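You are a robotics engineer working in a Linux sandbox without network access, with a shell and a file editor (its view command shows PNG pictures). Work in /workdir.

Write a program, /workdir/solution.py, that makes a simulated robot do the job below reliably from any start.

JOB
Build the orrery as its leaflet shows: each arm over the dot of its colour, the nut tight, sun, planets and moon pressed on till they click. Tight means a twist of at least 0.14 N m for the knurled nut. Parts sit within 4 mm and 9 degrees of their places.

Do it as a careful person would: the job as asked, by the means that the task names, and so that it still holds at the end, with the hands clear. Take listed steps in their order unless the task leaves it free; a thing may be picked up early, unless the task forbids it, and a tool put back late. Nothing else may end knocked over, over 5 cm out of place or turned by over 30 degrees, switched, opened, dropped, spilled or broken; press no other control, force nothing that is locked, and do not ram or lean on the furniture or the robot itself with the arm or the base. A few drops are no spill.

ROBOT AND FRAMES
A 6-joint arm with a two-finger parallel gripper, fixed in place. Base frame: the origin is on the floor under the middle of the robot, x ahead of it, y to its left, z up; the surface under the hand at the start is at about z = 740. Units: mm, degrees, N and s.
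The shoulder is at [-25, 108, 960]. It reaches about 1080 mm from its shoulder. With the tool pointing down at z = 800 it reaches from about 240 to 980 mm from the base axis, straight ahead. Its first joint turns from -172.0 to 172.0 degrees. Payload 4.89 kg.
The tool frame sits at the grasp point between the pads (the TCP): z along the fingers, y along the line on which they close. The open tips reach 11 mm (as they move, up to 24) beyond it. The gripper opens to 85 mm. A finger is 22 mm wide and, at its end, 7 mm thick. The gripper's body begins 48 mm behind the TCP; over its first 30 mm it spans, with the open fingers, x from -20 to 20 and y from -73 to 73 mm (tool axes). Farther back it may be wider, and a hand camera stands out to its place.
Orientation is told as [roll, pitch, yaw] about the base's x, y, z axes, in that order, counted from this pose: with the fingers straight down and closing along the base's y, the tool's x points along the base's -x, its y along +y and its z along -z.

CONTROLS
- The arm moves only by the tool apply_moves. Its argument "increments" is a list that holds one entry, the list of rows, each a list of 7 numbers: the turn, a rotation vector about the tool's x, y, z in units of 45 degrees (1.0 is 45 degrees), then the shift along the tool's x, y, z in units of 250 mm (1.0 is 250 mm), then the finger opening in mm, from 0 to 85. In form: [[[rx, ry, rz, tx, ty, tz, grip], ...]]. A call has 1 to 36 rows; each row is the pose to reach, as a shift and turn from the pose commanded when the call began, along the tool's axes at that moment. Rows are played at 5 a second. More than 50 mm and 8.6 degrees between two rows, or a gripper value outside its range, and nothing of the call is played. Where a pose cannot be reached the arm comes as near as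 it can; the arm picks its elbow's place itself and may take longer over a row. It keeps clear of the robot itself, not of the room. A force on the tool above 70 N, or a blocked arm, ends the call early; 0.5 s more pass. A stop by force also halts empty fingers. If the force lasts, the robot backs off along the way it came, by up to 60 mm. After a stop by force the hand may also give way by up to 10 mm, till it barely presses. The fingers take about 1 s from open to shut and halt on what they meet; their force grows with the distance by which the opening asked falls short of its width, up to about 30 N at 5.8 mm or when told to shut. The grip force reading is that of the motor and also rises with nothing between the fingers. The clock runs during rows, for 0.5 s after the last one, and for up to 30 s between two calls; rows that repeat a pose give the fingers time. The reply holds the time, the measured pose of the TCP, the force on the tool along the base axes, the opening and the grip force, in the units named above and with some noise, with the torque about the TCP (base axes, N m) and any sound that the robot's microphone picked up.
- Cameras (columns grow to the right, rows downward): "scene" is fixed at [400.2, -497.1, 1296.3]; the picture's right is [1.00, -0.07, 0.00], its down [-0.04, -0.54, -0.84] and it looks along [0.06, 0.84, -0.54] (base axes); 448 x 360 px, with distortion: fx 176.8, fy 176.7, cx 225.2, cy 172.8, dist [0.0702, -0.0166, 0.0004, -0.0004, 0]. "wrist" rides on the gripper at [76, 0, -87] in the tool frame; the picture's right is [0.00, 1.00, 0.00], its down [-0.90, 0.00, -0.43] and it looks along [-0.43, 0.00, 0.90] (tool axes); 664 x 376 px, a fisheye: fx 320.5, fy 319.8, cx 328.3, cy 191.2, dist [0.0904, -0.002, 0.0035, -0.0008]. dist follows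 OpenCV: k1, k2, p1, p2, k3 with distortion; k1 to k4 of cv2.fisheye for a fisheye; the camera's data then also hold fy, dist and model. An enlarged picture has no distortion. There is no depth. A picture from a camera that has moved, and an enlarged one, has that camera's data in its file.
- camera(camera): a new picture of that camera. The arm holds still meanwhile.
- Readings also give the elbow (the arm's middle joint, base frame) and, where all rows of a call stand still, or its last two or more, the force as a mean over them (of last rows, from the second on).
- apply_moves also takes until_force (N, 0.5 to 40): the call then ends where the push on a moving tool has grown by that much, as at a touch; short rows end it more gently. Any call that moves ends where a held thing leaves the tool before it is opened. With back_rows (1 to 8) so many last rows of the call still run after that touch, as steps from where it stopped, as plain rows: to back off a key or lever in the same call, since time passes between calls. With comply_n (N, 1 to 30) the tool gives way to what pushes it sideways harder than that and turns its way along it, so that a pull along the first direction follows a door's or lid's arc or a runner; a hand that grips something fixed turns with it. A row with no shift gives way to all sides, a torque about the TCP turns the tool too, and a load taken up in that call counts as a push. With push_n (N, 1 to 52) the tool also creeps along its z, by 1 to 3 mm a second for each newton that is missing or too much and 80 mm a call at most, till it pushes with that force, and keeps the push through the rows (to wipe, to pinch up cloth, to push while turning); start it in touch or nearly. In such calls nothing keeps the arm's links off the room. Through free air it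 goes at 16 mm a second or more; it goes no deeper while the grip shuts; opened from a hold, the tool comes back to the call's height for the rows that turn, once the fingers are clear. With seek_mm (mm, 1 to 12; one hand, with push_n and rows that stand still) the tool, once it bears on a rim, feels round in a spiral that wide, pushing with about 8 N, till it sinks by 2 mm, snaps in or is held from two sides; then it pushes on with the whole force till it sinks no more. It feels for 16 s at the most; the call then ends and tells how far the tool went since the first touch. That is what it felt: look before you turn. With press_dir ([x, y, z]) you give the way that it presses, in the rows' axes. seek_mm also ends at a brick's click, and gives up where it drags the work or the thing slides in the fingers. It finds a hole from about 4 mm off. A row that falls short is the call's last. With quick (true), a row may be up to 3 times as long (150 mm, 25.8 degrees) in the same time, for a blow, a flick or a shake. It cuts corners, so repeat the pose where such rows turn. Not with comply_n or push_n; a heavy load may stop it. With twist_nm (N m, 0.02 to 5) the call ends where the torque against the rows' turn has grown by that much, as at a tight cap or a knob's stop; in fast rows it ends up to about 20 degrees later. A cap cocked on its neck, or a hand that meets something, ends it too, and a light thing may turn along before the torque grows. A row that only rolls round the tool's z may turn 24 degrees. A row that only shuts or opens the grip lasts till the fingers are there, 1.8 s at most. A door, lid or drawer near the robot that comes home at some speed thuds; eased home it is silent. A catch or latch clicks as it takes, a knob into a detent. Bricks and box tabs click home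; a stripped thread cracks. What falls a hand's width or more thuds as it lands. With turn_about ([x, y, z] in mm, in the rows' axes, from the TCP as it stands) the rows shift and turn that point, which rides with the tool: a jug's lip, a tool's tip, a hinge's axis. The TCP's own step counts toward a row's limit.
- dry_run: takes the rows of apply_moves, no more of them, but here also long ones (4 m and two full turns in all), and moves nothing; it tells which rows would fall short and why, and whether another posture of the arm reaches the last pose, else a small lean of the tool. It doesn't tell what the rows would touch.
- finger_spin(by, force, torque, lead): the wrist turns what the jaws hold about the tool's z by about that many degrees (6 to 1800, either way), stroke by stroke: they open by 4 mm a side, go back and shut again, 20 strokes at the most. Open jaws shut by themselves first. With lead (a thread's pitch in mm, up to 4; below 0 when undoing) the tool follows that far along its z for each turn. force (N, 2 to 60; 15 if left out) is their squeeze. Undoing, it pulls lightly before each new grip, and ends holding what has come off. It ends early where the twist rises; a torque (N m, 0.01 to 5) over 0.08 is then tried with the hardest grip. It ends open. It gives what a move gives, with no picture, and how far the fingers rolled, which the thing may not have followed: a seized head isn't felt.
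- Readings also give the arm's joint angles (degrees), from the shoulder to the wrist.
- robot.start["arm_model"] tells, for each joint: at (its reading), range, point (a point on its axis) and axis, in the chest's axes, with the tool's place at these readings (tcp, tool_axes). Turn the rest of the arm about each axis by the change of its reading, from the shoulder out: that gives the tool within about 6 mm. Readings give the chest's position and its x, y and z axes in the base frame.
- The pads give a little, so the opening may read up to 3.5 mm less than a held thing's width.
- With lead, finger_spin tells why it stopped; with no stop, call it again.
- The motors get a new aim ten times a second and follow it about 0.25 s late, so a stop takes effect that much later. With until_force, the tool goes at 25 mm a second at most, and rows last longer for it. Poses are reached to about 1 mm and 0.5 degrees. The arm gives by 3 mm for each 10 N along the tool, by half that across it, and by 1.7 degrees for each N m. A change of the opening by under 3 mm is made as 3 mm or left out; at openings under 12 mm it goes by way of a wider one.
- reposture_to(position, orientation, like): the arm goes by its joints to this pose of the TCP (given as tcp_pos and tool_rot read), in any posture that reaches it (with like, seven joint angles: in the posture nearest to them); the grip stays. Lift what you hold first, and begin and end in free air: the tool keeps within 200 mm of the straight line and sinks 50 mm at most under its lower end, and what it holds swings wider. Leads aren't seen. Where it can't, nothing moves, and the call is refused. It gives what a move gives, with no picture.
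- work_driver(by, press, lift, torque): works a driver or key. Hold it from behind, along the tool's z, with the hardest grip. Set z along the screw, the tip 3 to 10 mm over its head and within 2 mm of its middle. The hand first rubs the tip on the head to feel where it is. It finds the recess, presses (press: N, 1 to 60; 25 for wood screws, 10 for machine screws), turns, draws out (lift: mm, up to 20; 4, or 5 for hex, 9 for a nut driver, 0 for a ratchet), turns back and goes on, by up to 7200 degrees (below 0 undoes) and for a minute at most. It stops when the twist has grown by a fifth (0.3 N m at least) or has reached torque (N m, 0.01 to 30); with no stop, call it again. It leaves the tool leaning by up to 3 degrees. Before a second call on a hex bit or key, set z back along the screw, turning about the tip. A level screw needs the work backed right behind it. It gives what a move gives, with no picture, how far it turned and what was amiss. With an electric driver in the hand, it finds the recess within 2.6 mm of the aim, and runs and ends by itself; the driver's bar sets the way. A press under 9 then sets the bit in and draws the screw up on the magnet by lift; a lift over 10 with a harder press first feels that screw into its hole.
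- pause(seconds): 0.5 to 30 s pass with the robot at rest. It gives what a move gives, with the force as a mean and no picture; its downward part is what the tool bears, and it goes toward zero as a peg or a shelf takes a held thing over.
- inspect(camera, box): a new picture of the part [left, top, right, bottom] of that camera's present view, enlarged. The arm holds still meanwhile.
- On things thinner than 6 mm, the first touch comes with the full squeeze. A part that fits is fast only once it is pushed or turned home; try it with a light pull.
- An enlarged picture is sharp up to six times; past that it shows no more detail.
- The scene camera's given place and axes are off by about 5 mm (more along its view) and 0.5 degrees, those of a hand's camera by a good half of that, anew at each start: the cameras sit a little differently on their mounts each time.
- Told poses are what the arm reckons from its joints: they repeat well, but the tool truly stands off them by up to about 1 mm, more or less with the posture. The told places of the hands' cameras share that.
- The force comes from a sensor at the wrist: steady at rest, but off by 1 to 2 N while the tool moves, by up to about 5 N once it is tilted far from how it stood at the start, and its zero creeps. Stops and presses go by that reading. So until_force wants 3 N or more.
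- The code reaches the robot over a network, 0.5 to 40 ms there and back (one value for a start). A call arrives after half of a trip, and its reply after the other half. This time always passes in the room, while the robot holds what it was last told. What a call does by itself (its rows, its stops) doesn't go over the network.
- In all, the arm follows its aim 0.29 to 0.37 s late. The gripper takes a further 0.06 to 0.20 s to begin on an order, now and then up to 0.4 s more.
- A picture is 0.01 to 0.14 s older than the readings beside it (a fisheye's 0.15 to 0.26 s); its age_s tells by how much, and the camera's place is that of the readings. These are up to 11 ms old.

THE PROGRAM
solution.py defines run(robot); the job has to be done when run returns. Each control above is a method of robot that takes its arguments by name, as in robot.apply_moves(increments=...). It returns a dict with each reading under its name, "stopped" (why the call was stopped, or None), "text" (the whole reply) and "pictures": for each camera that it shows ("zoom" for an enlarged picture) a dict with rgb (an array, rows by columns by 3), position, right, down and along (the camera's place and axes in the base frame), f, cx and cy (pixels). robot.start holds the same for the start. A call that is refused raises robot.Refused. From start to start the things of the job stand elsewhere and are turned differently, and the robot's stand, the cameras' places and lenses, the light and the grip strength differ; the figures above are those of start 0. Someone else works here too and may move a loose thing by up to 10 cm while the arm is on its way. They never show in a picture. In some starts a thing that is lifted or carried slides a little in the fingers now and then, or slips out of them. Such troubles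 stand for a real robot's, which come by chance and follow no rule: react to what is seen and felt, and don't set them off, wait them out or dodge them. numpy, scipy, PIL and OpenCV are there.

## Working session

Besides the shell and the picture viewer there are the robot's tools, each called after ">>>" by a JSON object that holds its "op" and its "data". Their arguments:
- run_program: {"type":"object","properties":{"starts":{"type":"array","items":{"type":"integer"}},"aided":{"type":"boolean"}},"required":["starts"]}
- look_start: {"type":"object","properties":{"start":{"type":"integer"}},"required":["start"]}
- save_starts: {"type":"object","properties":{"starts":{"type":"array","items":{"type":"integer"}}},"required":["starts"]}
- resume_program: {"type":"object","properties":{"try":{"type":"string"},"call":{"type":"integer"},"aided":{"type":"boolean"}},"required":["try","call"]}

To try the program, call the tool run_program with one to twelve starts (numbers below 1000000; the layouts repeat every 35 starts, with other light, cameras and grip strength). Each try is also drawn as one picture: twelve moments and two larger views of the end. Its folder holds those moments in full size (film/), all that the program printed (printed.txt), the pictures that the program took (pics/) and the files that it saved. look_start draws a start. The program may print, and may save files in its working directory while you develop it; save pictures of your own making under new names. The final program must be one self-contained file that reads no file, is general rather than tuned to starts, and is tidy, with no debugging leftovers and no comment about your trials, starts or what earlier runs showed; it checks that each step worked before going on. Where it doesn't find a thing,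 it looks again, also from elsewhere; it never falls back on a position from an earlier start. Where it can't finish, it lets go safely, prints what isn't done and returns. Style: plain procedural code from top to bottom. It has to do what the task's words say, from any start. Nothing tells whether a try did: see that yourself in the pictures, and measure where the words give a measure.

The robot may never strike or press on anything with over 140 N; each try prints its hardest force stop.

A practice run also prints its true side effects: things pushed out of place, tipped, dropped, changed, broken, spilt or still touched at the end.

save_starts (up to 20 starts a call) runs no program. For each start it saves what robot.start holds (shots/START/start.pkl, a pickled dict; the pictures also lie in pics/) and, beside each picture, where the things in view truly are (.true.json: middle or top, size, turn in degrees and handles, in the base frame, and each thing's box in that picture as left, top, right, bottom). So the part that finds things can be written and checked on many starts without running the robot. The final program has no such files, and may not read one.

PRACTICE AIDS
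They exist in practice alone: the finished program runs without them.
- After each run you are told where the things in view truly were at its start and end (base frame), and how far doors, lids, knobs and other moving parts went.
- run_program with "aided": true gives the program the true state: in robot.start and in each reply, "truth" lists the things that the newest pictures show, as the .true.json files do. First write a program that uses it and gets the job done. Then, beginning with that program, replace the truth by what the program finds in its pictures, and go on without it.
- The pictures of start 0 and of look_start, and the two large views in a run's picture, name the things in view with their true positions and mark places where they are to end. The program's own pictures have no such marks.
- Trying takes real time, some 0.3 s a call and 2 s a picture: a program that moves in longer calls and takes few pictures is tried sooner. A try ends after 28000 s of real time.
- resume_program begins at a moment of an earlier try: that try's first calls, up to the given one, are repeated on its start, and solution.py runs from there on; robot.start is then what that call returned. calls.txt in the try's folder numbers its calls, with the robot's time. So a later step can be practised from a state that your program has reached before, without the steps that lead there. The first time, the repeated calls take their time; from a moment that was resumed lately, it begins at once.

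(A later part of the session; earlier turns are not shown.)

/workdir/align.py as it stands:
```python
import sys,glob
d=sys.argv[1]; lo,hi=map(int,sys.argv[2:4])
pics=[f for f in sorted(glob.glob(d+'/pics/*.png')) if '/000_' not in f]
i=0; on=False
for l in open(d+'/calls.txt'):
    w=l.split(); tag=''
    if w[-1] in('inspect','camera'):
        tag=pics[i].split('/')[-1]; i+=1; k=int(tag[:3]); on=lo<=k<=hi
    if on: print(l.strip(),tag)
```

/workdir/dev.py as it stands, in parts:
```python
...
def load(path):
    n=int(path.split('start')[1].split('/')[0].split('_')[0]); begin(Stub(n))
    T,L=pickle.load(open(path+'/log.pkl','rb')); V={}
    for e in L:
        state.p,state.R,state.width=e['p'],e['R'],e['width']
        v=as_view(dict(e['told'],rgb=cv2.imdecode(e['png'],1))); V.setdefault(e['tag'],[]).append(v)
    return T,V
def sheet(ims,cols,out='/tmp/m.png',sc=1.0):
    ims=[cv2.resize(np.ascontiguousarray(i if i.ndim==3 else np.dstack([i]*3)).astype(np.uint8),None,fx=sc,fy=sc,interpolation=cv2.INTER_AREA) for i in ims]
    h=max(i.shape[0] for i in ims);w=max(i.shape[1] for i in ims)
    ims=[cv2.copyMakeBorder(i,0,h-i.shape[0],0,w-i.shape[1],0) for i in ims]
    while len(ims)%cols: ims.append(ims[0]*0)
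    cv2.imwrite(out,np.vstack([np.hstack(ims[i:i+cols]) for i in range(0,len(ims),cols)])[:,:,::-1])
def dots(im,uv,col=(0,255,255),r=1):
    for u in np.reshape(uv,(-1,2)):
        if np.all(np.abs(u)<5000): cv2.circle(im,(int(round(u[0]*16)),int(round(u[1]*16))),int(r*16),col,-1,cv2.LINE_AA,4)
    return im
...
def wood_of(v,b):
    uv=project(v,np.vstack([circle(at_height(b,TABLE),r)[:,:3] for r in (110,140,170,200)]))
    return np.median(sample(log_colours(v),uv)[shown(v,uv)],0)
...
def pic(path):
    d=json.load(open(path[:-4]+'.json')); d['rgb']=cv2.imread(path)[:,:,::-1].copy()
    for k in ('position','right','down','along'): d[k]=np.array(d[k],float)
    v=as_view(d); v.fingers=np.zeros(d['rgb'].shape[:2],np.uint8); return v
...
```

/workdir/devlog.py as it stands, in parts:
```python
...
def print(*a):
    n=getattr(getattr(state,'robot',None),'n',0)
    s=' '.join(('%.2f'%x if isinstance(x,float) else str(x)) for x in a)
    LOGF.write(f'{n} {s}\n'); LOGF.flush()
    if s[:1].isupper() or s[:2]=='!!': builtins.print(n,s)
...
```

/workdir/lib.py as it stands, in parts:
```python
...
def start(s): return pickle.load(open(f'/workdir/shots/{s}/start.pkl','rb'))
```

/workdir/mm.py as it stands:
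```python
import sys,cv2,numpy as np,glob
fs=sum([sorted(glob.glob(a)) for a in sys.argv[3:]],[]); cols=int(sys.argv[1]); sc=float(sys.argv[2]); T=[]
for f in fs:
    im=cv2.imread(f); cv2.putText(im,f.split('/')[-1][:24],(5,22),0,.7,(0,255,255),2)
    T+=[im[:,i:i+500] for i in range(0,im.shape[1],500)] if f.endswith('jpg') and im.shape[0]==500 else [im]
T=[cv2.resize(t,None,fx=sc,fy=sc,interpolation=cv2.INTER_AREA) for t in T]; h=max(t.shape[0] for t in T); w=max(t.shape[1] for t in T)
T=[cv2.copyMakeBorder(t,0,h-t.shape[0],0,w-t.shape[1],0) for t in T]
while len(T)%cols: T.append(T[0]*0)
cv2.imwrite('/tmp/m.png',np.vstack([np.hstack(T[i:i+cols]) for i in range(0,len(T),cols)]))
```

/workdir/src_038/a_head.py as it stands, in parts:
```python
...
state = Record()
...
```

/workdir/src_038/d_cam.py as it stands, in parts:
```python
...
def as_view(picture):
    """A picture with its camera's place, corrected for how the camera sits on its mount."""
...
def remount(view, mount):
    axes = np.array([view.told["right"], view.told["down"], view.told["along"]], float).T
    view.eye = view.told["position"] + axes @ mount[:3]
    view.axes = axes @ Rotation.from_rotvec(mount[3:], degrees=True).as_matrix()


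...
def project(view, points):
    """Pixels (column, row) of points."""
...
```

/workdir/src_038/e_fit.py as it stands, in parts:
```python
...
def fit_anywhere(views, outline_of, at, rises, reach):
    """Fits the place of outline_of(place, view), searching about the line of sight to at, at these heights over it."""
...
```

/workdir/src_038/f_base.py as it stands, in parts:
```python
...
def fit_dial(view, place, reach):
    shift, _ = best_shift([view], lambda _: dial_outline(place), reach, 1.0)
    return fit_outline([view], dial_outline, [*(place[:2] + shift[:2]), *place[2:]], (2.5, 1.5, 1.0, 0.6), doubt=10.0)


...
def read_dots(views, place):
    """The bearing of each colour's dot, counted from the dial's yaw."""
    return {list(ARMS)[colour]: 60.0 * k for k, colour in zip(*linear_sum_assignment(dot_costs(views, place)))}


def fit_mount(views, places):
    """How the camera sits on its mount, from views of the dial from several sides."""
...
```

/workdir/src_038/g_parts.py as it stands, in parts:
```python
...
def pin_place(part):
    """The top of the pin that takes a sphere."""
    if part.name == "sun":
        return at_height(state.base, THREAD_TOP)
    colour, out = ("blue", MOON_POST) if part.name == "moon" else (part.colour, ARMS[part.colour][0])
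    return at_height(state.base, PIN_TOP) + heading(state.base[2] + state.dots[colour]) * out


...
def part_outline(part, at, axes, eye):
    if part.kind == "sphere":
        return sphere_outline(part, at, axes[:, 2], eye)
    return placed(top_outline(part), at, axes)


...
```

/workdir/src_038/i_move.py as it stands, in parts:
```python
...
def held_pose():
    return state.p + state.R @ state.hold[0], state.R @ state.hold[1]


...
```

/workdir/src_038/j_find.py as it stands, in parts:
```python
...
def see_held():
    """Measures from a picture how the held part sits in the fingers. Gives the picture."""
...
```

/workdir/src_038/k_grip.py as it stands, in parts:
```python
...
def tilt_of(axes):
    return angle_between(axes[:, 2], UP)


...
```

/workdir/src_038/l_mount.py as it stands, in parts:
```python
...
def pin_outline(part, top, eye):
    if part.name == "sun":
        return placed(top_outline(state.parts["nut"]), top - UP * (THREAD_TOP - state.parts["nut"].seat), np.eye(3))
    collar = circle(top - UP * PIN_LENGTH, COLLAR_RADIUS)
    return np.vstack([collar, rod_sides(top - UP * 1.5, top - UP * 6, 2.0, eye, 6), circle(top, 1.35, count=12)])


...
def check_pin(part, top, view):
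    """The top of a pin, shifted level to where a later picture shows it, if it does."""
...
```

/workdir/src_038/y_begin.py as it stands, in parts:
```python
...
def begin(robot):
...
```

```bash
cd /workdir && cmp solution.py /tmp/final_038.py && echo same && python - <<'EOF'
import json,glob,numpy as np
fs=[f for f in sorted(glob.glob('runs/039_start73/pics/*.json')) if 'true' not in f]
for f in fs[-75:]:
    j=json.load(open(f))
    p=np.array(j['position']); a=np.array(j['along']); t=p+a*(745-p[2])/a[2]
    print(f.split('/')[-1][:-5],t[:2].round().astype(int),end=' | ')
EOF
echo; python align.py runs/039_start73 540 670 | awk '{printf "%s %s %s %s; ", $1,$2,substr($4,1,3),$5}'
```

```text
same
373_zoom [790 243] | 380_zoom [439 460] | 382_zoom [440 461] | 390_zoom [648 297] | 391_zoom [648 297] | 399_zoom [432 572] | 401_zoom [432 571] | 408_zoom [641 270] | 409_zoom [641 270] | 417_zoom [433 245] | 419_zoom [432 245] | 427_zoom [650 229] | 428_zoom [650 229] | 436_zoom [724 456] | 438_zoom [724 456] | 444_zoom [599 247] | 445_zoom [599 247] | 454_zoom [472 414] | 456_zoom [474 414] | 463_zoom [689 269] | 464_zoom [689 269] | 473_zoom [587 514] | 476_zoom [586 514] | 482_zoom [689 297] | 483_zoom [689 297] | 496_zoom [683 363] | 498_zoom [714 239] | 500_zoom [703 524] | 502_zoom [693 519] | 508_zoom [674 307] | 510_zoom [695 184] | 512_zoom [676 244] | 526_zoom [837 202] | 528_zoom [825 210] | 534_zoom [625 413] | 536_zoom [669 297] | 538_zoom [643 352] | 551_zoom [523 151] | 553_zoom [516 144] | 560_zoom [792 390] | 562_zoom [826 269] | 564_zoom [804 329] | 577_zoom [895 141] | 579_zoom [886 148] | 586_zoom [764 382] | 588_zoom [794 262] | 591_zoom [773 319] | 605_zoom [719 307] | 608_zoom [719 305] | 612_zoom [750 319] | 614_zoom [742 316] | 619_zoom [743 316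] | 621_zoom [750 320] | 625_zoom [749 320] | 627_zoom [743 317] | 632_zoom [ 785 -104] | 634_zoom [ 797 -105] | 640_zoom [582 334] | 642_zoom [613 216] | 644_zoom [593 276] | 662_zoom [650 105] | 664_zoom [635  95] | 670_zoom [780 266] | 672_zoom [790 141] | 674_zoom [782 201] | 696_zoom [591 153] | 698_zoom [580 145] | 704_zoom [750 465] | 706_zoom [718 346] | 708_zoom [730 407] | 723_zoom [572  49] | 725_zoom [555  48] | 731_zoom [667 369] | 733_zoom [720 254] | 735_zoom [693 310] | 
496 1357.7 ins 551_zoom.png; 497 1361.3 app ; 498 1361.3 ins 553_zoom.png; 499 1366.0 app ; 500 1373.0 app ; 501 1374.7 app ; 502 1376.3 app ; 503 1381.7 app ; 504 1381.8 ins 560_zoom.png; 505 1385.3 app ; 506 1385.3 ins 562_zoom.png; 507 1388.1 app ; 508 1388.2 ins 564_zoom.png; 509 1390.1 app ; 510 1392.0 app ; 511 1397.5 app ; 512 1399.8 app ; 513 1402.1 app ; 514 1403.4 app ; 515 1404.7 app ; 516 1406.2 app ; 517 1408.4 app ; 518 1410.3 app ; 519 1412.6 app ; 520 1415.4 app ; 521 1415.5 ins 577_zoom.png; 522 1419.0 app ; 523 1419.0 ins 579_zoom.png; 524 1427.6 app ; 525 1434.5 app ; 526 1436.1 app ; 527 1437.8 app ; 528 1444.5 app ; 529 1444.6 ins 586_zoom.png; 530 1448.1 app ; 531 1448.1 ins 588_zoom.png; 532 1451.0 app ; 533 1452.7 app ; 534 1452.7 ins 591_zoom.png; 535 1454.7 app ; 536 1456.6 app ; 537 1462.1 app ; 538 1464.4 app ; 539 1465.9 app ; 540 1467.2 app ; 541 1468.5 app ; 542 1470.2 app ; 543 1473.1 app ; 544 1474.4 app ; 545 1475.9 app ; 546 1479.8 app ; 547 1481.7 app ; 548 1481.7 ins 605_zoom.png; 549 1489.1 app ; 550 1491.0 app ; 551 1491.0 ins 608_zoom.png; 552 1499.8 app ; 553 1503.1 app ; 554 1508.2 app ; 555 1508.2 ins 612_zoom.png; 556 1511.8 app ; 557 1511.8 ins 614_zoom.png; 558 1516.2 app ; 559 1521.1 app ; 560 1524.3 app ; 561 1524.4 ins 619_zoom.png; 562 1527.9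 app ; 563 1528.0 ins 621_zoom.png; 564 1534.5 app ; 565 1539.5 app ; 566 1544.8 app ; 567 1544.8 ins 625_zoom.png; 568 1548.3 app ; 569 1548.4 ins 627_zoom.png; 570 1552.8 app ; 571 1557.8 app ; 572 1562.5 app ; 573 1563.8 app ; 574 1563.8 ins 632_zoom.png; 575 1567.3 app ; 576 1567.4 ins 634_zoom.png; 577 1572.0 app ; 578 1576.9 app ; 579 1578.6 app ; 580 1580.3 app ; 581 1586.9 app ; 582 1586.9 ins 640_zoom.png; 583 1590.5 app ; 584 1590.5 ins 642_zoom.png; 585 1593.4 app ; 586 1593.4 ins 644_zoom.png; 587 1595.5 app ; 588 1597.4 app ; 589 1602.9 app ; 590 1605.2 app ; 591 1606.7 app ; 592 1608.0 app ; 593 1609.3 app ; 594 1611.0 app ; 595 1613.2 app ; 596 1615.1 app ; 597 1617.0 app ; 598 1623.1 app ; 599 1625.0 app ; 600 1631.1 app ; 601 1633.6 app ; 602 1636.0 app ; 603 1636.0 ins 662_zoom.png; 604 1639.6 app ; 605 1639.6 ins 664_zoom.png; 606 1648.1 app ; 607 1654.9 app ; 608 1656.4 app ; 609 1658.1 app ; 610 1662.1 app ; 611 1662.1 ins 670_zoom.png; 612 1665.7 app ; 
```

View /workdir/runs/039_start73/film.png

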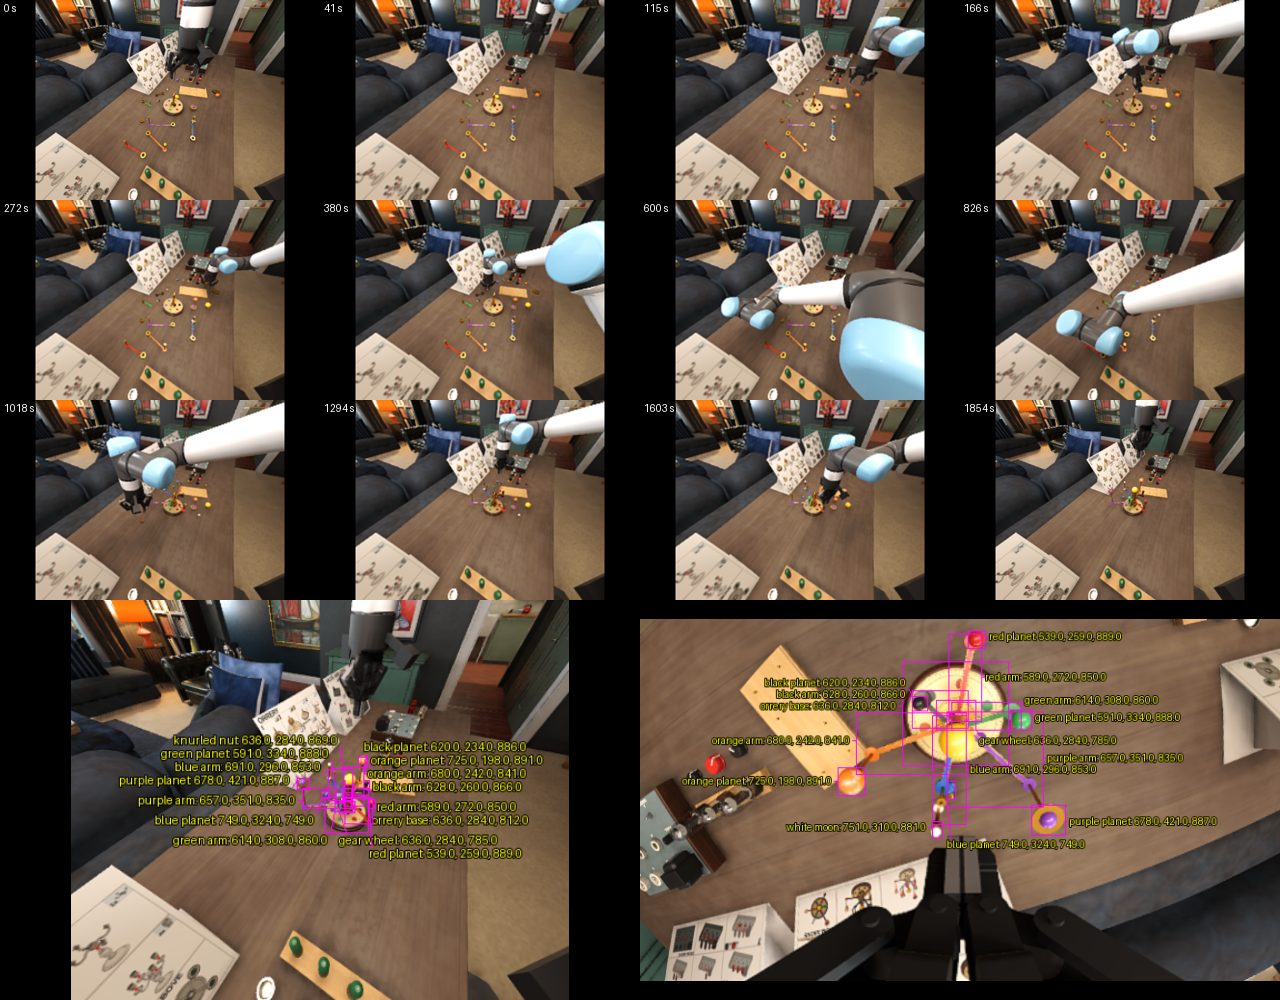

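```bash
cd /workdir && python mm.py 4 0.55 runs/039_start73/pics/{577,586,588,591,605,608,612,627}_zoom.png; cat > solution.py <<'EOF'
def run(robot):
    print(robot.start.get('stopped'), robot.start['text'])
EOF
```

```text
(no output)
```

View /tmp/m.png

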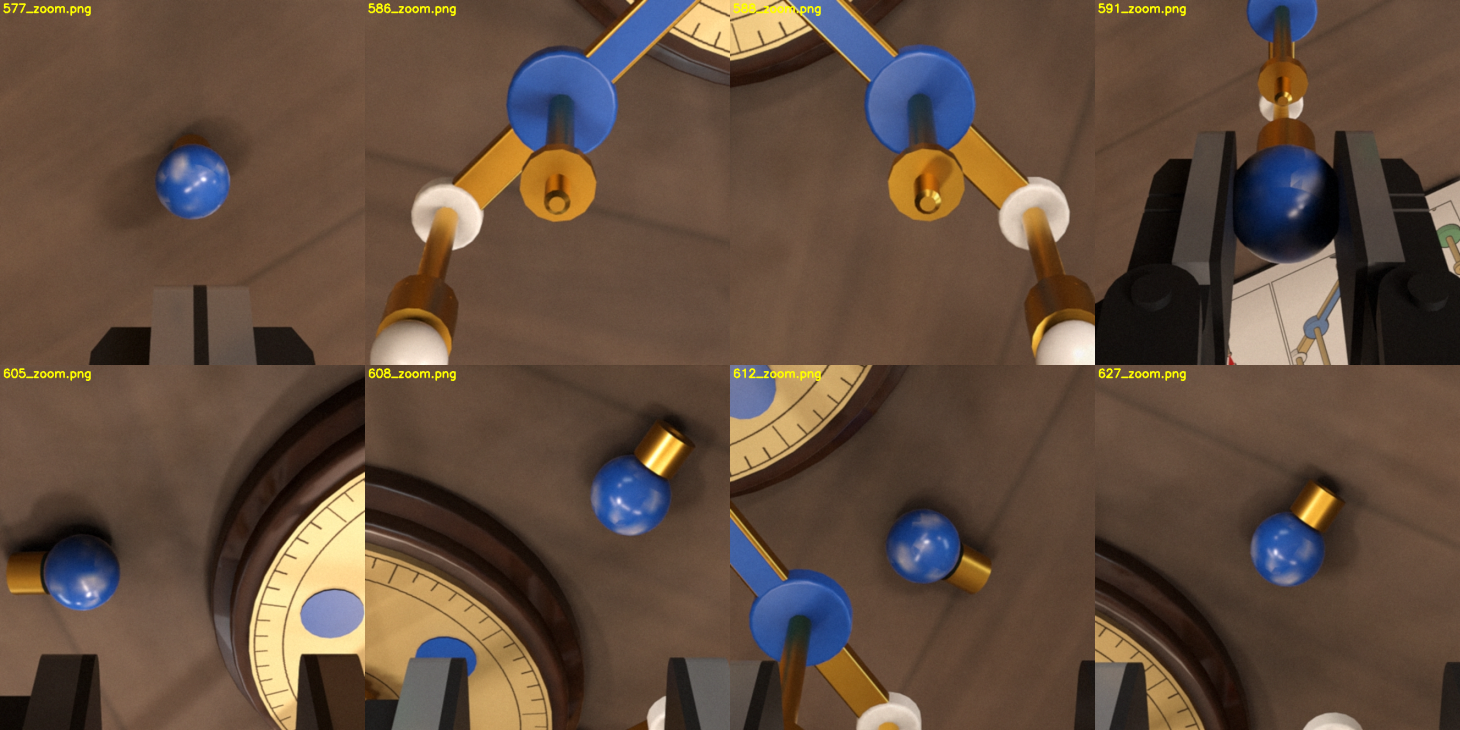

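>>> {"op": "resume_program", "data": {"try": "039_start73", "call": 536}}

```text
start 73: the program ran to its end; ended at 1457 s after 0 calls; force stops 0; side effects: orr earth is still touched; picture: runs/040_start73/film.png
truly, at the start (base frame, mm): orrery base middle [637.0, 284.0, 812.0], turned -45.0 degrees; gear wheel middle [686.0, -115.0, 745.0], turned -147.0 degrees; purple arm middle [524.0, 403.0, 786.0], turned 72.0 degrees; orange arm middle [442.0, 460.0, 780.0], turned -149.0 degrees; red arm middle [429.0, 570.0, 774.0], turned 45.0 degrees; blue arm middle [443.0, 236.0, 768.0], turned -32.0 degrees; green arm middle [724.0, 456.0, 762.0], turned -140.0 degrees; black arm middle [789.0, 335.0, 756.0], turned 97.0 degrees; purple planet middle [581.0, 155.0, 755.0], turned -75.0 degrees; orange planet middle [637.0, -91.0, 752.0], turned -58.0 degrees; red planet middle [743.0, -56.0, 747.0], turned 82.0 degrees; blue planet middle [927.0, 115.0, 749.0], turned -172.0 degrees; white moon middle [831.0, 255.0, 746.0], turned -103.0 degrees; black planet middle [720.0, 366.0, 746.0], turned 3.0 degrees; knurled nut middle [586.0, 513.0, 746.0], turned -38.0 degrees; yellow sun middle [707.0, 229.0, 758.0], turned 177.0 degrees
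truly, at the end (base frame, mm): orrery base middle [637.0, 284.0, 812.0], turned -45.0 degrees; gear wheel middle [636.0, 284.0, 785.0], turned -105.0 degrees; purple arm middle [656.0, 351.0, 836.0], turned 74.0 degrees; orange arm middle [679.0, 241.0, 841.0], turned -46.0 degrees; red arm middle [589.0, 271.0, 849.0], turned -165.0 degrees; blue arm middle [691.0, 298.0, 851.0], turned 15.0 degrees; green arm middle [614.0, 307.0, 861.0], turned 135.0 degrees; black arm middle [629.0, 260.0, 866.0], turned -108.0 degrees; purple planet middle [581.0, 155.0, 755.0], turned -75.0 degrees; orange planet middle [638.0, 106.0, 759.0], turned 63.0 degrees; red planet middle [791.0, -99.0, 753.0], turned 61.0 degrees; blue planet middle [718.0, 305.0, 892.0], turned -132.0 degrees; white moon middle [751.0, 314.0, 879.0], turned -131.0 degrees; green planet middle [589.0, 332.0, 889.0], turned -119.0 degrees; black planet middle [620.0, 234.0, 886.0], turned 10.0 degrees; knurled nut middle [637.0, 284.0, 869.0], turned -143.0 degrees
None time_s: 1456.6
tcp_pos: [717.5, 305.1, 912.9]
tool_rot: [-1.0, -0.5, 15.1]
ft_force: [2.2, -0.3, 4.1]
mean force: [1.15, -0.07, 2.03]
wrist_torque: [0.09, 0.01, -0.02]
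grip_width: 19.9
gripper_force: 30.8
joint angles: [14.6, 35.9, 0.0, 76.7, 113.0, 91.0, -0.5]
elbow: [299.0, 69.7, 1304.0]
joints allow a turn about the tool's z of: [170.0, -170.0]
chest position: [0.1, -0.0, 959.9]
chest axes: [[1.0, 0.0, 0.0001], [0.0, 1.0, 0.0], [-0.0001, 0.0, 1.0]]
```

>>> {"op": "resume_program", "data": {"try": "039_start73", "call": 538}}

```text
start 73: the program ran to its end; ended at 1464 s after 0 calls; force stops 0; side effects: orr earth is still touched; picture: runs/041_start73/film.png
truly, at the start (base frame, mm): orrery base middle [637.0, 284.0, 812.0], turned -45.0 degrees; gear wheel middle [686.0, -115.0, 745.0], turned -147.0 degrees; purple arm middle [524.0, 403.0, 786.0], turned 72.0 degrees; orange arm middle [442.0, 460.0, 780.0], turned -149.0 degrees; red arm middle [429.0, 570.0, 774.0], turned 45.0 degrees; blue arm middle [443.0, 236.0, 768.0], turned -32.0 degrees; green arm middle [724.0, 456.0, 762.0], turned -140.0 degrees; black arm middle [789.0, 335.0, 756.0], turned 97.0 degrees; purple planet middle [581.0, 155.0, 755.0], turned -75.0 degrees; orange planet middle [637.0, -91.0, 752.0], turned -58.0 degrees; red planet middle [743.0, -56.0, 747.0], turned 82.0 degrees; blue planet middle [927.0, 115.0, 749.0], turned -172.0 degrees; white moon middle [831.0, 255.0, 746.0], turned -103.0 degrees; black planet middle [720.0, 366.0, 746.0], turned 3.0 degrees; knurled nut middle [586.0, 513.0, 746.0], turned -38.0 degrees; yellow sun middle [707.0, 229.0, 758.0], turned 177.0 degrees
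truly, at the end (base frame, mm): orrery base middle [636.0, 284.0, 812.0], turned -45.0 degrees; gear wheel middle [636.0, 284.0, 785.0], turned -105.0 degrees; purple arm middle [656.0, 351.0, 835.0], turned 74.0 degrees; orange arm middle [679.0, 241.0, 841.0], turned -45.0 degrees; red arm middle [589.0, 271.0, 849.0], turned -165.0 degrees; blue arm middle [691.0, 298.0, 852.0], turned 15.0 degrees; green arm middle [614.0, 307.0, 861.0], turned 135.0 degrees; black arm middle [629.0, 260.0, 866.0], turned -108.0 degrees; purple planet middle [581.0, 155.0, 755.0], turned -75.0 degrees; orange planet middle [638.0, 106.0, 759.0], turned 63.0 degrees; red planet middle [791.0, -99.0, 753.0], turned 61.0 degrees; blue planet middle [717.0, 305.0, 893.0], turned -132.0 degrees; white moon middle [751.0, 314.0, 879.0], turned -131.0 degrees; green planet middle [589.0, 332.0, 889.0], turned -119.0 degrees; black planet middle [620.0, 234.0, 886.0], turned 10.0 degrees; knurled nut middle [637.0, 284.0, 869.0], turned -143.0 degrees
None time_s: 1464.4
tcp_pos: [717.0, 305.0, 913.1]
tool_rot: [-1.1, -0.3, 14.9]
ft_force: [0.4, 0.1, 2.3]
mean force: [0.25, -0.27, 3.19]
wrist_torque: [0.0, 0.08, -0.03]
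grip_width: 19.9
gripper_force: 30.8
joint angles: [14.6, 35.9, 0.0, 76.5, 112.7, 91.1, -0.2]
elbow: [299.0, 69.7, 1304.0]
joints allow a turn about the tool's z of: [170.0, -170.0]
chest position: [0.1, -0.0, 959.9]
chest axes: [[1.0, 0.0, 0.0001], [0.0, 1.0, 0.0], [-0.0001, 0.0, 1.0]]
```

>>> {"op": "resume_program", "data": {"try": "039_start73", "call": 553}}

```text
start 73: the program ran to its end; ended at 1503 s after 0 calls; force stops 0; side effects: none; picture: runs/042_start73/film.png
truly, at the start (base frame, mm): orrery base middle [637.0, 284.0, 812.0], turned -45.0 degrees; gear wheel middle [686.0, -115.0, 745.0], turned -147.0 degrees; purple arm middle [524.0, 403.0, 786.0], turned 72.0 degrees; orange arm middle [442.0, 460.0, 780.0], turned -149.0 degrees; red arm middle [429.0, 570.0, 774.0], turned 45.0 degrees; blue arm middle [443.0, 236.0, 768.0], turned -32.0 degrees; green arm middle [724.0, 456.0, 762.0], turned -140.0 degrees; black arm middle [789.0, 335.0, 756.0], turned 97.0 degrees; purple planet middle [581.0, 155.0, 755.0], turned -75.0 degrees; orange planet middle [637.0, -91.0, 752.0], turned -58.0 degrees; red planet middle [743.0, -56.0, 747.0], turned 82.0 degrees; blue planet middle [927.0, 115.0, 749.0], turned -172.0 degrees; white moon middle [831.0, 255.0, 746.0], turned -103.0 degrees; black planet middle [720.0, 366.0, 746.0], turned 3.0 degrees; knurled nut middle [586.0, 513.0, 746.0], turned -38.0 degrees; yellow sun middle [707.0, 229.0, 758.0], turned 177.0 degrees
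truly, at the end (base frame, mm): orrery base middle [636.0, 284.0, 812.0], turned -45.0 degrees; gear wheel middle [636.0, 284.0, 785.0], turned -105.0 degrees; purple arm middle [656.0, 351.0, 836.0], turned 74.0 degrees; orange arm middle [679.0, 241.0, 841.0], turned -46.0 degrees; red arm middle [589.0, 271.0, 849.0], turned -165.0 degrees; blue arm middle [690.0, 297.0, 853.0], turned 14.0 degrees; green arm middle [614.0, 307.0, 860.0], turned 134.0 degrees; black arm middle [629.0, 260.0, 866.0], turned -108.0 degrees; purple planet middle [581.0, 155.0, 755.0], turned -75.0 degrees; orange planet middle [638.0, 106.0, 759.0], turned 63.0 degrees; red planet middle [791.0, -99.0, 753.0], turned 61.0 degrees; blue planet middle [749.0, 324.0, 749.0], turned -62.0 degrees; white moon middle [750.0, 312.0, 881.0], turned -132.0 degrees; green planet middle [589.0, 333.0, 888.0], turned -120.0 degrees; black planet middle [620.0, 234.0, 885.0], turned 10.0 degrees; knurled nut middle [636.0, 284.0, 869.0], turned -143.0 degrees
stopped in row 7: the force on the tool changed by as much as was asked; the commanded pose now lies on the row's line, as far along as the tool got time_s: 1503.1
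tcp_pos: [748.8, 330.0, 878.4]
tool_rot: [-0.2, 44.9, 79.6]
ft_force: [0.3, 1.7, -1.5]
wrist_torque: [-0.27, 0.1, -0.03]
grip_width: 36.7
gripper_force: 0.1
joint angles: [25.9, 65.7, 0.0, 29.3, 64.7, 124.8, -44.0]
elbow: [405.1, 175.9, 1135.0]
joints allow a turn about the tool's z of: [220.0, -130.0]
chest position: [0.2, -0.0, 959.9]
chest axes: [[1.0, 0.0, 0.0], [0.0, 1.0, 0.0], [0.0, 0.0, 1.0]]
stopped in row 7: the force on the tool changed by as much as was asked; the commanded pose now lies on the row's line, as far along as the tool got
```

```bash
cd /workdir && cp /tmp/final_038.py solution.py
```

```text
(no output)
```

>>> {"op": "save_starts", "data": {"starts": [73]}}

```text
shots/73: start.pkl, pics/000_scene.true.json, pics/000_wrist.true.json
```

```bash
cd /workdir && cat lib.py | head -30; ls runs/039_start73/pics | grep png | head -12; cat runs/039_start73/pics/591_zoom.json; cat src/g_parts.py | sed -n 1,400p
```

```text
import json,pickle,numpy as np
def truth(s):
    T={}
    for c in ['scene','wrist']:
        for t in json.load(open(f'/workdir/shots/{s}/pics/000_{c}.true.json'))['things']:
            T.setdefault(t['name'],t)
    return T
def start(s): return pickle.load(open(f'/workdir/shots/{s}/start.pkl','rb'))
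000_scene.png
000_wrist.png
003_wrist.png
006_zoom.png
008_zoom.png
011_zoom.png
013_zoom.png
016_zoom.png
020_wrist.png
021_zoom.png
023_wrist.png
024_zoom.png
{"position": [647.0, 285.9, 1019.3], "right": [-0.2605, 0.9655, -0.0019], "down": [0.8714, 0.236, 0.4302], "along": [0.4157, 0.1105, -0.9028], "f": 1236.4, "cx": 324.7, "cy": 108.4, "age_s": 0.23}# ---------------------------------------------------------------- the parts
# A ring (gear, arm, nut) is at the middle of its underside, a sphere at the middle of its ball.
# Its axes have z upwards as it is mounted, and x along an arm's bar or towards a flat of the hole.

def drum(radius, low, high, x=0.0):
    """Points on an upright cylinder."""
    flat = np.mgrid[-radius:radius:2.0, -radius:radius:2.0, 0:1].reshape(3, -1).T
    rim = heading(np.linspace(0, 360, int(3 * radius) + 3)) * radius
    return [x, 0, 0] + np.vstack([flat[length(flat) < radius] + UP * z for z in (low, high)]
                                 + [rim + UP * z for z in np.linspace(low, high, int((high - low) / 6) + 2)])


def globe(radius, count):
    """Points on a ball."""
    z = np.linspace(-1, 1, count)[:, None]
    return radius * (heading(137.508 * np.arange(count)) * np.sqrt(1 - z ** 2) + UP * z)


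def make_arm(colour):
    reach, height = ARMS[colour]
    posts = [reach] + [MOON_POST] * (colour == "blue")
    collar = height - PIN_LENGTH
    shape = [drum(HUB_RADIUS, 0, 12)] + [drum(4, 0, BAR_HEIGHT, x) for x in np.arange(15, posts[-1], 5.0)]
    for x, foot in zip(posts, (FOOT_RADIUS, 7.2)):
        shape += [drum(foot, 0, BAR_HEIGHT, x), drum(POST_RADIUS, 0, height, x),
                  drum(COLLAR_RADIUS, collar - 3, collar, x)]
    return Record(name=colour + " arm", kind="arm", colour=colour, width=2 * HUB_RADIUS, height=12.0,
                  reach=reach, posts=posts, collar=collar, shape=np.vstack(shape))


def make_sphere(name):
    colour, radius = SPHERES[name]
    stem, sleeve, brim = radius + SLEEVE, 8.0 if name == "sun" else 6.0, 20.0 if colour == "purple" else 0.0
    shape = [globe(0.96 * radius, int(4 * radius ** 2)), drum(sleeve, -stem, -radius), drum(max(brim, 1.0), -0.8, 0.8)]
    return Record(name=name, kind="sphere", colour=colour, width=2 * max(radius, brim), radius=radius, stem=stem,
                  sleeve=sleeve, brim=brim, shape=np.vstack(shape))


def make_parts():
    """The parts by name, in the order in which they are mounted."""
    gear = Record(name="gear", kind="gear", width=54.0, height=10.0, shape=np.vstack([drum(27, 0, 6), drum(13, 0, 10)]))
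    nut = Record(name="nut", kind="nut", width=27.0, height=12.0, shape=drum(13.5, 0, 12))
    rings = [gear, *map(make_arm, ARMS), nut]
    for i, ring in enumerate(rings):
        ring.seat, ring.pivot = SEAT + sum(below.height for below in rings[:i]), getattr(ring, "reach", 0.0)
    parts = rings + [make_sphere(name) for name in SPHERES]
    for part in parts:
        part.at, part.axes, part.mounted, part.fell = None, np.eye(3), False, False
        part.tries, part.failed = 0, []
    return {part.name: part for part in parts}


def cloud(part, at, axes):
    return part.shape @ axes.T + at


def on_table(part, spot, axes):
    """Where a part with these axes is when it rests on a spot of the table."""
    return at_height(spot, TABLE - cloud(part, np.zeros(3), axes)[:, 2].min())


def mounted_pose(part):
    """Where a part belongs on the orrery."""
    if part.kind != "sphere":
        yaw = state.base[2] + (state.dots[part.colour] if part.kind == "arm" else 0)
        return at_height(state.base, part.seat), turn(UP, yaw)
    return pin_place(part) + UP * (part.stem - PIN_LENGTH), np.eye(3)


def pin_place(part):
    """The top of the pin that takes a sphere."""
    if part.name == "sun":
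        return at_height(state.base, THREAD_TOP)
    colour, out = ("blue", MOON_POST) if part.name == "moon" else (part.colour, ARMS[part.colour][0])
    return at_height(state.base, PIN_TOP) + heading(state.base[2] + state.dots[colour]) * out


def top_outline(part):
    """The edges of a ring's upper face, in its own axes."""
    top = UP * part.height
    if part.kind == "nut":
        return np.vstack([circle(top, 12.5), circle(top, 3.3, count=24)])
    return np.vstack([circle(top, HUB_RADIUS), hexagon(top, HOLE_FLATS)])


def bar_outline(part):
    return np.vstack([line([17, side, BAR_HEIGHT], [part.reach - 13, side, BAR_HEIGHT], 10) for side in (-4, 4)])


def sphere_outline(part, at, axis, eye):
    """The ball's rim (48 points), then the edges of the sleeve and of the planet's ring, as seen from eye."""
    end = at - axis * part.stem
    mouth = np.vstack([circle(end, part.sleeve, axis, 20), circle(end, part.sleeve - 4, axis, 8)])
    if (eye - end) @ axis > 0:
        mouth[:, 6] = (mouth[:, :3] - end) @ (eye - end) > 0
        mouth[20:, 6] = 0
    outline = np.vstack([ball_rim(at, part.radius, eye), mouth,
                         rod_sides(end + axis * 0.7, end + axis * 8, part.sleeve, eye)])
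    if part.brim:
        face = axis * np.sign((eye - at) @ axis) * 0.8
        crossing = eye + (outline[:, :3] - eye) * (((at - eye) @ axis) / ((outline[:, :3] - eye) @ axis))[:, None]
        outline[((outline[:, :3] - at) @ face < 0) & (length(crossing - at) < part.brim + 0.5), 6] = 0
        outline = np.vstack([outline, circle(at + face, part.brim, axis, 48)])
    sight = outline[48:, :3] - eye
    behind = (length(np.cross(unit(sight), at - eye)) < part.radius + 0.4) & (length(sight) > length(at - eye))
    outline[48:][behind, 6] = 0
    return outline


def part_outline(part, at, axes, eye):
    if part.kind == "sphere":
        return sphere_outline(part, at, axes[:, 2], eye)
    return placed(top_outline(part), at, axes)


def fit_part(views, part, at, axes, doubt, reaches=(1.5, 0.9, 0.5, 0.35), frame=np.eye(3), outline=part_outline):
    """Fits a part's pose to pictures. doubt is for three shifts and three turns in the given frame."""
    def pose(x):
        return at + frame @ x[:3], Rotation.from_rotvec(frame @ x[3:], degrees=True).as_matrix() @ axes

    x, quality = fit_outline(views, lambda x, view: outline(part, *pose(x), view.eye), np.zeros(6), reaches,
                             np.array(doubt))
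    return *pose(x), quality


def sleeve_foot(part, at, tilt):
    """The height of the lowest point of a sphere's sleeve."""
    return at[2] - part.stem * np.cos(np.radians(tilt)) - part.sleeve * np.sin(np.radians(tilt))


def fit_sphere(views, part, at):
    """The pose of a sphere whose ball is near at, and how well the views bear it out."""
    def evidence(at, axes):
        foot = sleeve_foot(part, at, angle_between(axes[:, :, 2], UP)) - TABLE
        total = 10 * np.minimum(foot + 1.5, 0) - 1.5 * np.clip(foot, 0, 4)
        for view in views:
            outlines = np.array([sphere_outline(part, at, one[:, 2], view.eye)[48:] for one in axes])
            total += (edge_score(view, outlines, view.focal[0] / 600) - 0.25) * outlines[..., 6].sum(-1)
            sleeves = at - axes[:, None, :, 2] * (part.radius + np.array([3.0, 5.0, 7.0]))[:, None]
            brass = likeness(sample(tints(view), project(view, sleeves)), "brass").mean(1)
            total += (brass - 0.5) * outlines[:, 28:44, 6].sum(-1) / 2
        return total

    def rim(x, view):
        return ball_rim(x, part.radius, view.eye)

    rises, reach = np.arange(max(TABLE + part.radius - 1 - at[2], -26), 27, 2.0), max(part.radius, 7.0)
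    centres = [fit_anywhere(views, rim, at, rises, reach)[0]]
    standing = centres[0]
    if part.brim:
        centres.append(fit_outline(views, rim, at, (3.5, 2.0, 1.0, 0.5), 10.0)[0])
        standing = fit_anywhere(views, lambda x, view: sphere_outline(part, x, UP, view.eye), at, rises, 7.0)[0]
    lying = np.array([turn(UP, yaw) @ turn([0, 1, 0], tilt)
                      for tilt in (45, 58, 68, 77, 86, 97, 109, 128, 148, 162, 175)
                      for yaw in range(0, 360, 6 if tilt < 120 else 15)])
    fits = [fit_part(views, part, standing, np.eye(3), [3, 3, 3, 0.01, 0.01, 0.01])]
    fits += [fit_part(views, part, centre, lying[i], [2, 2, 2, 4, 4, 6], (1.0, 0.6, 0.35))
             for centre in centres for i in np.argsort(-evidence(centre, lying))[:4]]
    merits = [evidence(at, axes[None])[0] + 60 * quality + 6 * (i == 0) for i, (at, axes, quality) in enumerate(fits)]
    return fits[int(np.argmax(merits))]


def fit_ring(views, part, at, yaw):
    """The pose of a ring that lies flat near at, and how well the views bear it out."""
    def outline_of(x, view):
        bar = [bar_outline(part)] if part.kind == "arm" else []
        return placed(np.vstack([top_outline(part)] + bar), x[:3], turn(UP, x[3]))

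    at = at + best_shift(views[:1], lambda _: placed(top_outline(part)[:40], at, np.eye(3)), 2.5)[0]
    if part.kind == "gear":
        yaw = max(np.arange(0.0, 60.0, 3.0),
                  key=lambda angle: sum(edge_score(view, outline_of([*at, angle], view)) for view in views))
    x, quality = fit_outline(views, outline_of, [*at, yaw], (1.5, 0.9, 0.5, 0.35), np.array([4, 4, 1.0, 5]))
    return x[:3], turn(UP, x[3]), quality


def arm_direction(views, part, at):
    """The bearing at which the views show this arm's bar leaving a hub at this place, and how clearly."""
    shape = np.vstack([bar_outline(part), circle([part.reach, 0, BAR_HEIGHT], FOOT_RADIUS, count=14)])
    yaws = np.arange(0.0, 360.0, 1.0)
    outlines = np.array([placed(shape, at, turn(UP, yaw)) for yaw in yaws])
    scores = np.array([edge_score(view, outlines, max(1.5, view.focal[0] / 350)) for view in views])
    scores = np.sort(scores, 0)[-3:].mean(0)
    yaw = yaws[scores.argmax()]
    painted = np.vstack([line([20, 0, BAR_HEIGHT], [part.reach - 15, 0, BAR_HEIGHT], 12),
                         circle([part.reach, 0, BAR_HEIGHT], 7.5, count=8)])
    paint = tints_at(views, placed(painted, at, turn(UP, yaw))[:, :3])
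    costs = colour_costs(paint) if len(paint) else np.full(6, 9.0)
    return yaw, scores.max() * (list(ARMS)[costs.argmin()] == part.colour)


def look_alikes(part):
    """Places on other parts and on the dial that could be taken for this part."""
    places = []
    for other in state.parts.values():
        if other is not part and other.at is not None and other.kind != "sphere":
            spots = [0] + (other.posts if other.kind == "arm" else [])
            places += [other.at + other.axes[:, 0] * out for out in spots
                       if part.kind != "sphere" or other.kind == "arm"]
    if part.kind == "sphere" and part.colour in state.dots:
        places.append(dot_place(part.colour))
    if part.kind != "sphere" or part.name == "sun":
        places.append(at_height(state.base, DIAL))
    return np.array([place[:2] for place in places] + [[1e6, 1e6]])


def dot_place(colour):
    return at_height(state.base, DIAL) + heading(state.base[2] + state.dots[colour]) * DOT_CIRCLE


def ball_map(views, grid, part):
    """How much each point of a grid looks like the middle of the part's ball."""
    step = length(grid[0, 1] - grid[0, 0])
    half = int((1.25 * part.radius + 5) / step)
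    out = length(np.mgrid[-half:half + 1, -half:half + 1].T) * step
    inner, outer = out < part.radius - 1, (out > 1.25 * part.radius + 1) & (out < half * step)
    kernel = (inner / inner.sum() - 1.3 * outer / outer.sum()).astype(np.float32)
    total, count = np.zeros((2, *grid.shape[:2]), np.float32)
    for window, like, free in from_above(views, lambda view: likeness(tints(view), part.colour), grid):
        free = cv2.erode(free, disc(0.7 * part.radius / step))
        total[window] += free * cv2.filter2D(like, -1, kernel)
        count[window] += free
    return total / (count + 0.3)


def sightings(views, part, middle, radius):
    """Places within about radius of middle where the views may show a part, the likeliest first."""
    def grid_at(z, step):
        return level_grid(middle[:2] - radius, int(2 * radius / step), step, z)

    found = []
    if part.kind == "sphere":
        for z in [middle[2]] if middle[2] > HEX_TOP else TABLE + 0.9 * part.radius + np.array([0, 11, 23]):
            grid = grid_at(z, 1.0 if radius < 200 else 2.0)
            found += [(at, score, 0.0) for at, score in peaks(ball_map(views, grid, part), grid, 8, 0.2)]
    else:
        outer, inner = {"gear": (26.0, 6.5), "arm": (HUB_RADIUS, 6.5), "nut": (12.7, 3.3)}[part.kind]
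        on_dial = [level_grid(state.base[:2] - 85, 170, 1.0, DIAL + part.height)] if part.fell else []
        for grid in [grid_at(TABLE + part.height, 1.0)] + on_dial:
            scores = outline_maps(views, grid, [circle(np.zeros(3), r, count=64) for r in (outer, inner)])
            scores = np.sqrt(np.maximum(scores, 0.02).prod(0))
            for at, score in peaks(scores, grid, 14, 0.17):
                at = at - UP * part.height
                yaw, clear = arm_direction(views, part, at) if part.kind == "arm" else (0.0, 1.0)
                found += [(at, score * clear, yaw)] * bool(clear > 0.25)
    taken, best = look_alikes(part), []
    for at, score, yaw in sorted(found, key=lambda sighting: -sighting[1]):
        if length(taken - at[:2]).min() > 11 or at[2] > HEX_TOP:
            best.append(Record(at=at, yaw=yaw, score=score))
            taken = np.vstack([taken, at[:2]])
    return best
```

```bash
cd /workdir && sed -n '/^def fit_outline/,/^def best_shift/p;/^def fit_anywhere/,/^$/p' src/e_fit.py; sed -n '/^def best_shift/,/^def /p' src/e_fit.py
```

```text
def fit_outline(views, outline_of, guess, reaches=(1.2, 0.6, 0.4), doubt=5.0):
    """Moves the parameters of outline_of(parameters, view) till it lies on the pictures' edges.

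    doubt tells how far each parameter may be from the guess. Gives the parameters and the share
    of the outline that then lies on an edge.
    """
    guess = values = np.array(guess, float)
    for reach in reaches:
        found = [find_edges(view, outline_of(values, view), reach) for view in views]

        def gaps(x):
            return [((project(view, outline_of(x, view)[:, :3]) - edges.pixels) * edges.normals).sum(1) * edges.scale
                    for view, edges in zip(views, found)]

        def costs(x):
            off = np.concatenate(gaps(x)) * weight / (0.3 * reach)
            return np.r_[0.3 * reach * np.sign(off) * np.sqrt(np.log1p(off ** 2)), 0.15 * (x - guess) / doubt]

        weight = np.concatenate([edges.weight for edges in found])
        values = least_squares(costs, values, max_nfev=12).x
    seen = np.concatenate([edges.seen for edges in found])
    near = np.abs(np.concatenate(gaps(values))) < max(0.25, 0.8 * found[0].scale)
    return values, (near & (weight > 0.25)).sum() / max(seen.sum(), 0.3 * len(seen))


def fit_anywhere(views, outline_of, at, rises, reach):
def fit_anywhere(views, outline_of, at, rises, reach):
    """Fits the place of outline_of(place, view), searching about the line of sight to at, at these heights over it."""
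    """Fits the place of outline_of(place, view), searching about the line of sight to at, at these heights over it."""
    sight, starts = np.mean([(view.eye - at) / (view.eye - at)[2] for view in views], 0), []
    sight, starts = np.mean([(view.eye - at) / (view.eye - at)[2] for view in views], 0), []
    for start in at + np.outer(rises, sight):
    for start in at + np.outer(rises, sight):
        shift, score = best_shift(views, lambda view: outline_of(start, view), reach, reach / 13)
        shift, score = best_shift(views, lambda view: outline_of(start, view), reach, reach / 13)
        starts.append((start + shift, score))
        starts.append((start + shift, score))
    starts = sorted(starts, key=lambda start: -start[1])[:4]
    starts = sorted(starts, key=lambda start: -start[1])[:4]
    fits = [fit_outline(views, outline_of, start, (1.5, 0.9, 0.5, 0.35)) for start, _ in starts]
    fits = [fit_outline(views, outline_of, start, (1.5, 0.9, 0.5, 0.35)) for start, _ in starts]
    return max(fits, key=lambda fit: fit[1])
    return max(fits, key=lambda fit: fit[1])



def hand_boxes(width):
    """The hand as boxes in its own axes, for the finger on the +y side and the middle: (low, high) corners."""
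    half, tip = width / 2, tip_reach(width)
    return [([-11, half, tip - 38], [11, half + 7.5, tip]),
            ([-11, half + 7, tip - 38], [11, half + 12, tip - 14]),
            ([-14, half - 1, tip - 52], [14, half + 30, tip - 36]),
            ([-20, min(half, 8), -80], [20, half + 16, tip - 50 if width < 30 else -48]),
            ([-20, half - 2, -50], [20, half + 16, tip - 38])]


def finger_mask(view):
    """Where the fingers are in a picture."""
    if not hasattr(view, "fingers"):
        view.fingers = np.zeros(view.rgb.shape[:2], np.uint8)
        for mirror in ([1, 1, 1], [1, -1, 1]):
            for low, high in hand_boxes(view.width):
                corners = np.array(np.meshgrid(*zip(np.array(low) - 0.7, np.array(high) + 0.7))).reshape(3, -1).T
                pixels = project(view, view.p + (corners * mirror) @ view.R.T)
                cv2.fillConvexPoly(view.fingers, cv2.convexHull(np.clip(pixels, -9000, 9000).astype(np.int32)), 1)
    return view.fingers


def shown(view, pixels, margin=3):
    """Which pixels lie in the picture and clear of the fingers."""
    return in_picture(view, pixels, margin) & (sample(finger_mask(view), pixels) == 0)


def level_grid(corner, count, step, z):
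    """Points of a square grid; x grows along a row and y from row to row."""
    grid, steps = np.full((count, count, 3), z, np.float32), np.arange(count) * step
    grid[..., 0], grid[..., 1] = corner[0] + steps, corner[1] + steps[:, None]
    return grid


def grid_pixels(view, grid):
    return np.concatenate([project(view, grid[i:i + 40]).astype(np.float32) for i in range(0, len(grid), 40)])


def disc(radius):
    size = 2 * int(round(radius)) + 1
    return cv2.getStructuringElement(cv2.MORPH_ELLIPSE, (size, size))


def from_above(views, image_of, grid):
    """For each view: the window of a level grid that it covers, image_of(view) laid out there, and what is shown."""
    for view in views:
        x, y, width, height = 8 * np.array(cv2.boundingRect(np.uint8(in_picture(view, project(view, grid[::8, ::8])))))
        if width:
            window = np.s_[max(y - 12, 0):y + height + 4, max(x - 12, 0):x + width + 4]
            pixels, image = grid_pixels(view, grid[window]), image_of(view)
            blur = 0.45 * length(grid[0, 1] - grid[0, 0]) * view.focal[0] / (view.eye[2] - grid[0, 0, 2])
            if blur > 1:
                image = cv2.GaussianBlur(image, (0, 0), blur)
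            free = cv2.remap(1 - finger_mask(view), pixels, None, cv2.INTER_NEAREST).astype(np.float32)
            yield window, cv2.remap(image, pixels, None, cv2.INTER_LINEAR, borderMode=cv2.BORDER_REPLICATE), free


def edge_tensor(lab):
    """For each pixel: the squared slope of the colour, and that times the cosine and sine of twice its direction."""
    dx, dy = cv2.Sobel(lab, -1, 1, 0, scale=0.25), cv2.Sobel(lab, -1, 0, 1, scale=0.25)
    xx, yy, xy = (np.einsum("ijk,ijk->ij", a, b) for a, b in ((dx, dx), (dy, dy), (dx, dy)))
    return xx + yy, xx - yy, 2 * xy


def outline_maps(views, grid, outlines):
    """For each flat outline, how well the views show it about each point of a level grid."""
    step, maps = length(grid[0, 1] - grid[0, 0]), []
    cosines, sines, count = np.zeros((3, *grid.shape[:2]), np.float32)
    for window, lab, free in from_above(views, colours, grid):
        power, cosine, sine = edge_tensor(lab)
        free = cv2.erode(free, disc(2))
        cosines[window] += cosine * free / (power + 150)
        sines[window] += sine * free / (power + 150)
        count[window] += free
    for outline in outlines:
        half = int(np.abs(outline[:, :2]).max() / step) + 2
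        kernel = np.zeros((2 * half + 1, 2 * half + 1, 2), np.float32)
        column, row = (outline[:, :2] / step + half).round().astype(int).T
        tx, ty = outline[:, 3:5].T
        np.add.at(kernel, (row, column), np.stack([ty ** 2 - tx ** 2, -2 * tx * ty], -1) / len(outline))
        maps.append(sum(cv2.filter2D(edges / np.maximum(count, 1), -1, kernel[..., i])
                        for i, edges in enumerate((cosines, sines))))
    return np.array(maps)


def peaks(scores, grid, count, least):
    """The best points of a map, with their scores."""
    rows, columns = np.nonzero((scores >= cv2.dilate(scores, disc(7))) & (scores > least))
    best = np.argsort(-scores[rows, columns])[:count]
    return [(grid[rows[i], columns[i]].astype(float), scores[rows[i], columns[i]]) for i in best]


def best_shift(views, outline_of, reach, step=0.5):
    """The level shift of at most reach that lays outline_of(view) best on the pictures' edges, and its score."""
    grid = np.mgrid[-reach:reach + 1e-6:step, -reach:reach + 1e-6:step].reshape(2, -1).T
    shifts, scores = np.pad(grid[length(grid) <= reach], ((0, 0), (0, 5))), 0
    for view in views:
        outline = outline_of(view)
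        spread = max(1.5, 0.7 * step * view.focal[0] / length(outline[0, :3] - view.eye))
        scores = scores + edge_score(view, outline + shifts[:, None], spread)
    return shifts[scores.argmax(), :3], scores.max()


def find_edges(view, outline, reach):
```

```bash
cd /workdir && cat > t_73.py <<'EOF'
import dev; from dev import *
class St:
    Refused=KeyError
    def __init__(s,n): s.start=start(n)
def picv(path,width):
    d=json.load(open(path[:-4]+'.json')); d['rgb']=cv2.imread(path)[:,:,::-1].copy()
    for k in ('position','right','down','along'): d[k]=np.array(d[k],float)
    return d
run='runs/039_start73'; begin(St(73)); 
def view_of(k,width,pose=None):
    d=picv(f'{run}/pics/{k:03d}_zoom.png',width)
    A=np.array([d['right'],d['down'],d['along']]).T
    state.R=A@state.lens.axes.T; state.p=d['position']-state.R@state.lens.eye; state.width=width
    return as_view(d)
views=[view_of(k,85) for k in (6,8,11,13,16)]
w=pic(run+'/pics/003_wrist.png')
place=np.array([637.,284,-45]); places=[]
state.wood=wood_of(w,place)
for v in views:
    place,q=fit_dial(v,np.r_[place[:3],0.0],12); places.append(place)
state.base,state.mount,err=fit_mount(views,places); print(state.base,state.mount,err)
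for v in views: remount(v,state.mount)
state.dots=read_dots(views,state.base); print(state.dots)
part=state.parts['blue planet']; top0=pin_place(part)
vs=[view_of(k,19.9) for k in (586,588)]
top,q=fit_anywhere(vs,lambda x,view:pin_outline(part,x,view.eye),top0,np.arange(-6,7.0),8); print('pin',top0,top,q)
v=view_of(591,19.9); print('tool',state.p,state.R[:,2])
dev.close_view=lambda *a:v
state.held=part; state.hold=np.array([0,0,16.3]),state.R.T@np.eye(3)
see_held(); print('hold',state.hold[0],held_pose()[0],tilt_of(held_pose()[1]))
top2=check_pin(part,top,v); print(top2)
ims=[dots(x.rgb.copy(),project(x,pin_outline(part,top,x.eye)[:,:3]),r=1.5) for x in vs]
o=part_outline(part,*held_pose(),v.eye); im=dots(v.rgb.copy(),project(v,o[o[:,6]>0,:3]),r=1.5); dots(im,project(v,pin_outline(part,top2,v.eye)[:,:3]),(255,0,0),1.5)
sheet(ims+[im],3,sc=0.75)
EOF
python t_73.py
```

```text
[636.83 284.14 -45.42] [-0.74 -0.86  4.03  0.32 -0.32  0.03] 0.10468845095581548
{'orange': np.float64(0.0), 'blue': np.float64(60.0), 'purple': np.float64(120.0), 'green': np.float64(180.0), 'red': np.float64(240.0), 'black': np.float64(300.0)}
pin [718.61 305.41 882.  ] [718.99 305.86 880.64] 0.8359375
tool [719.58 305.6  931.62] [ 0. -0. -1.]
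held fits [100.   100.    66.98 100.  ]
hold [-1.58  0.4  16.8 ] [721.   306.36 914.82] 1.0453379452716485
pin again 0.828125 [-0.03 -0.34 -0.01]
[718.96 305.51 880.63]
```

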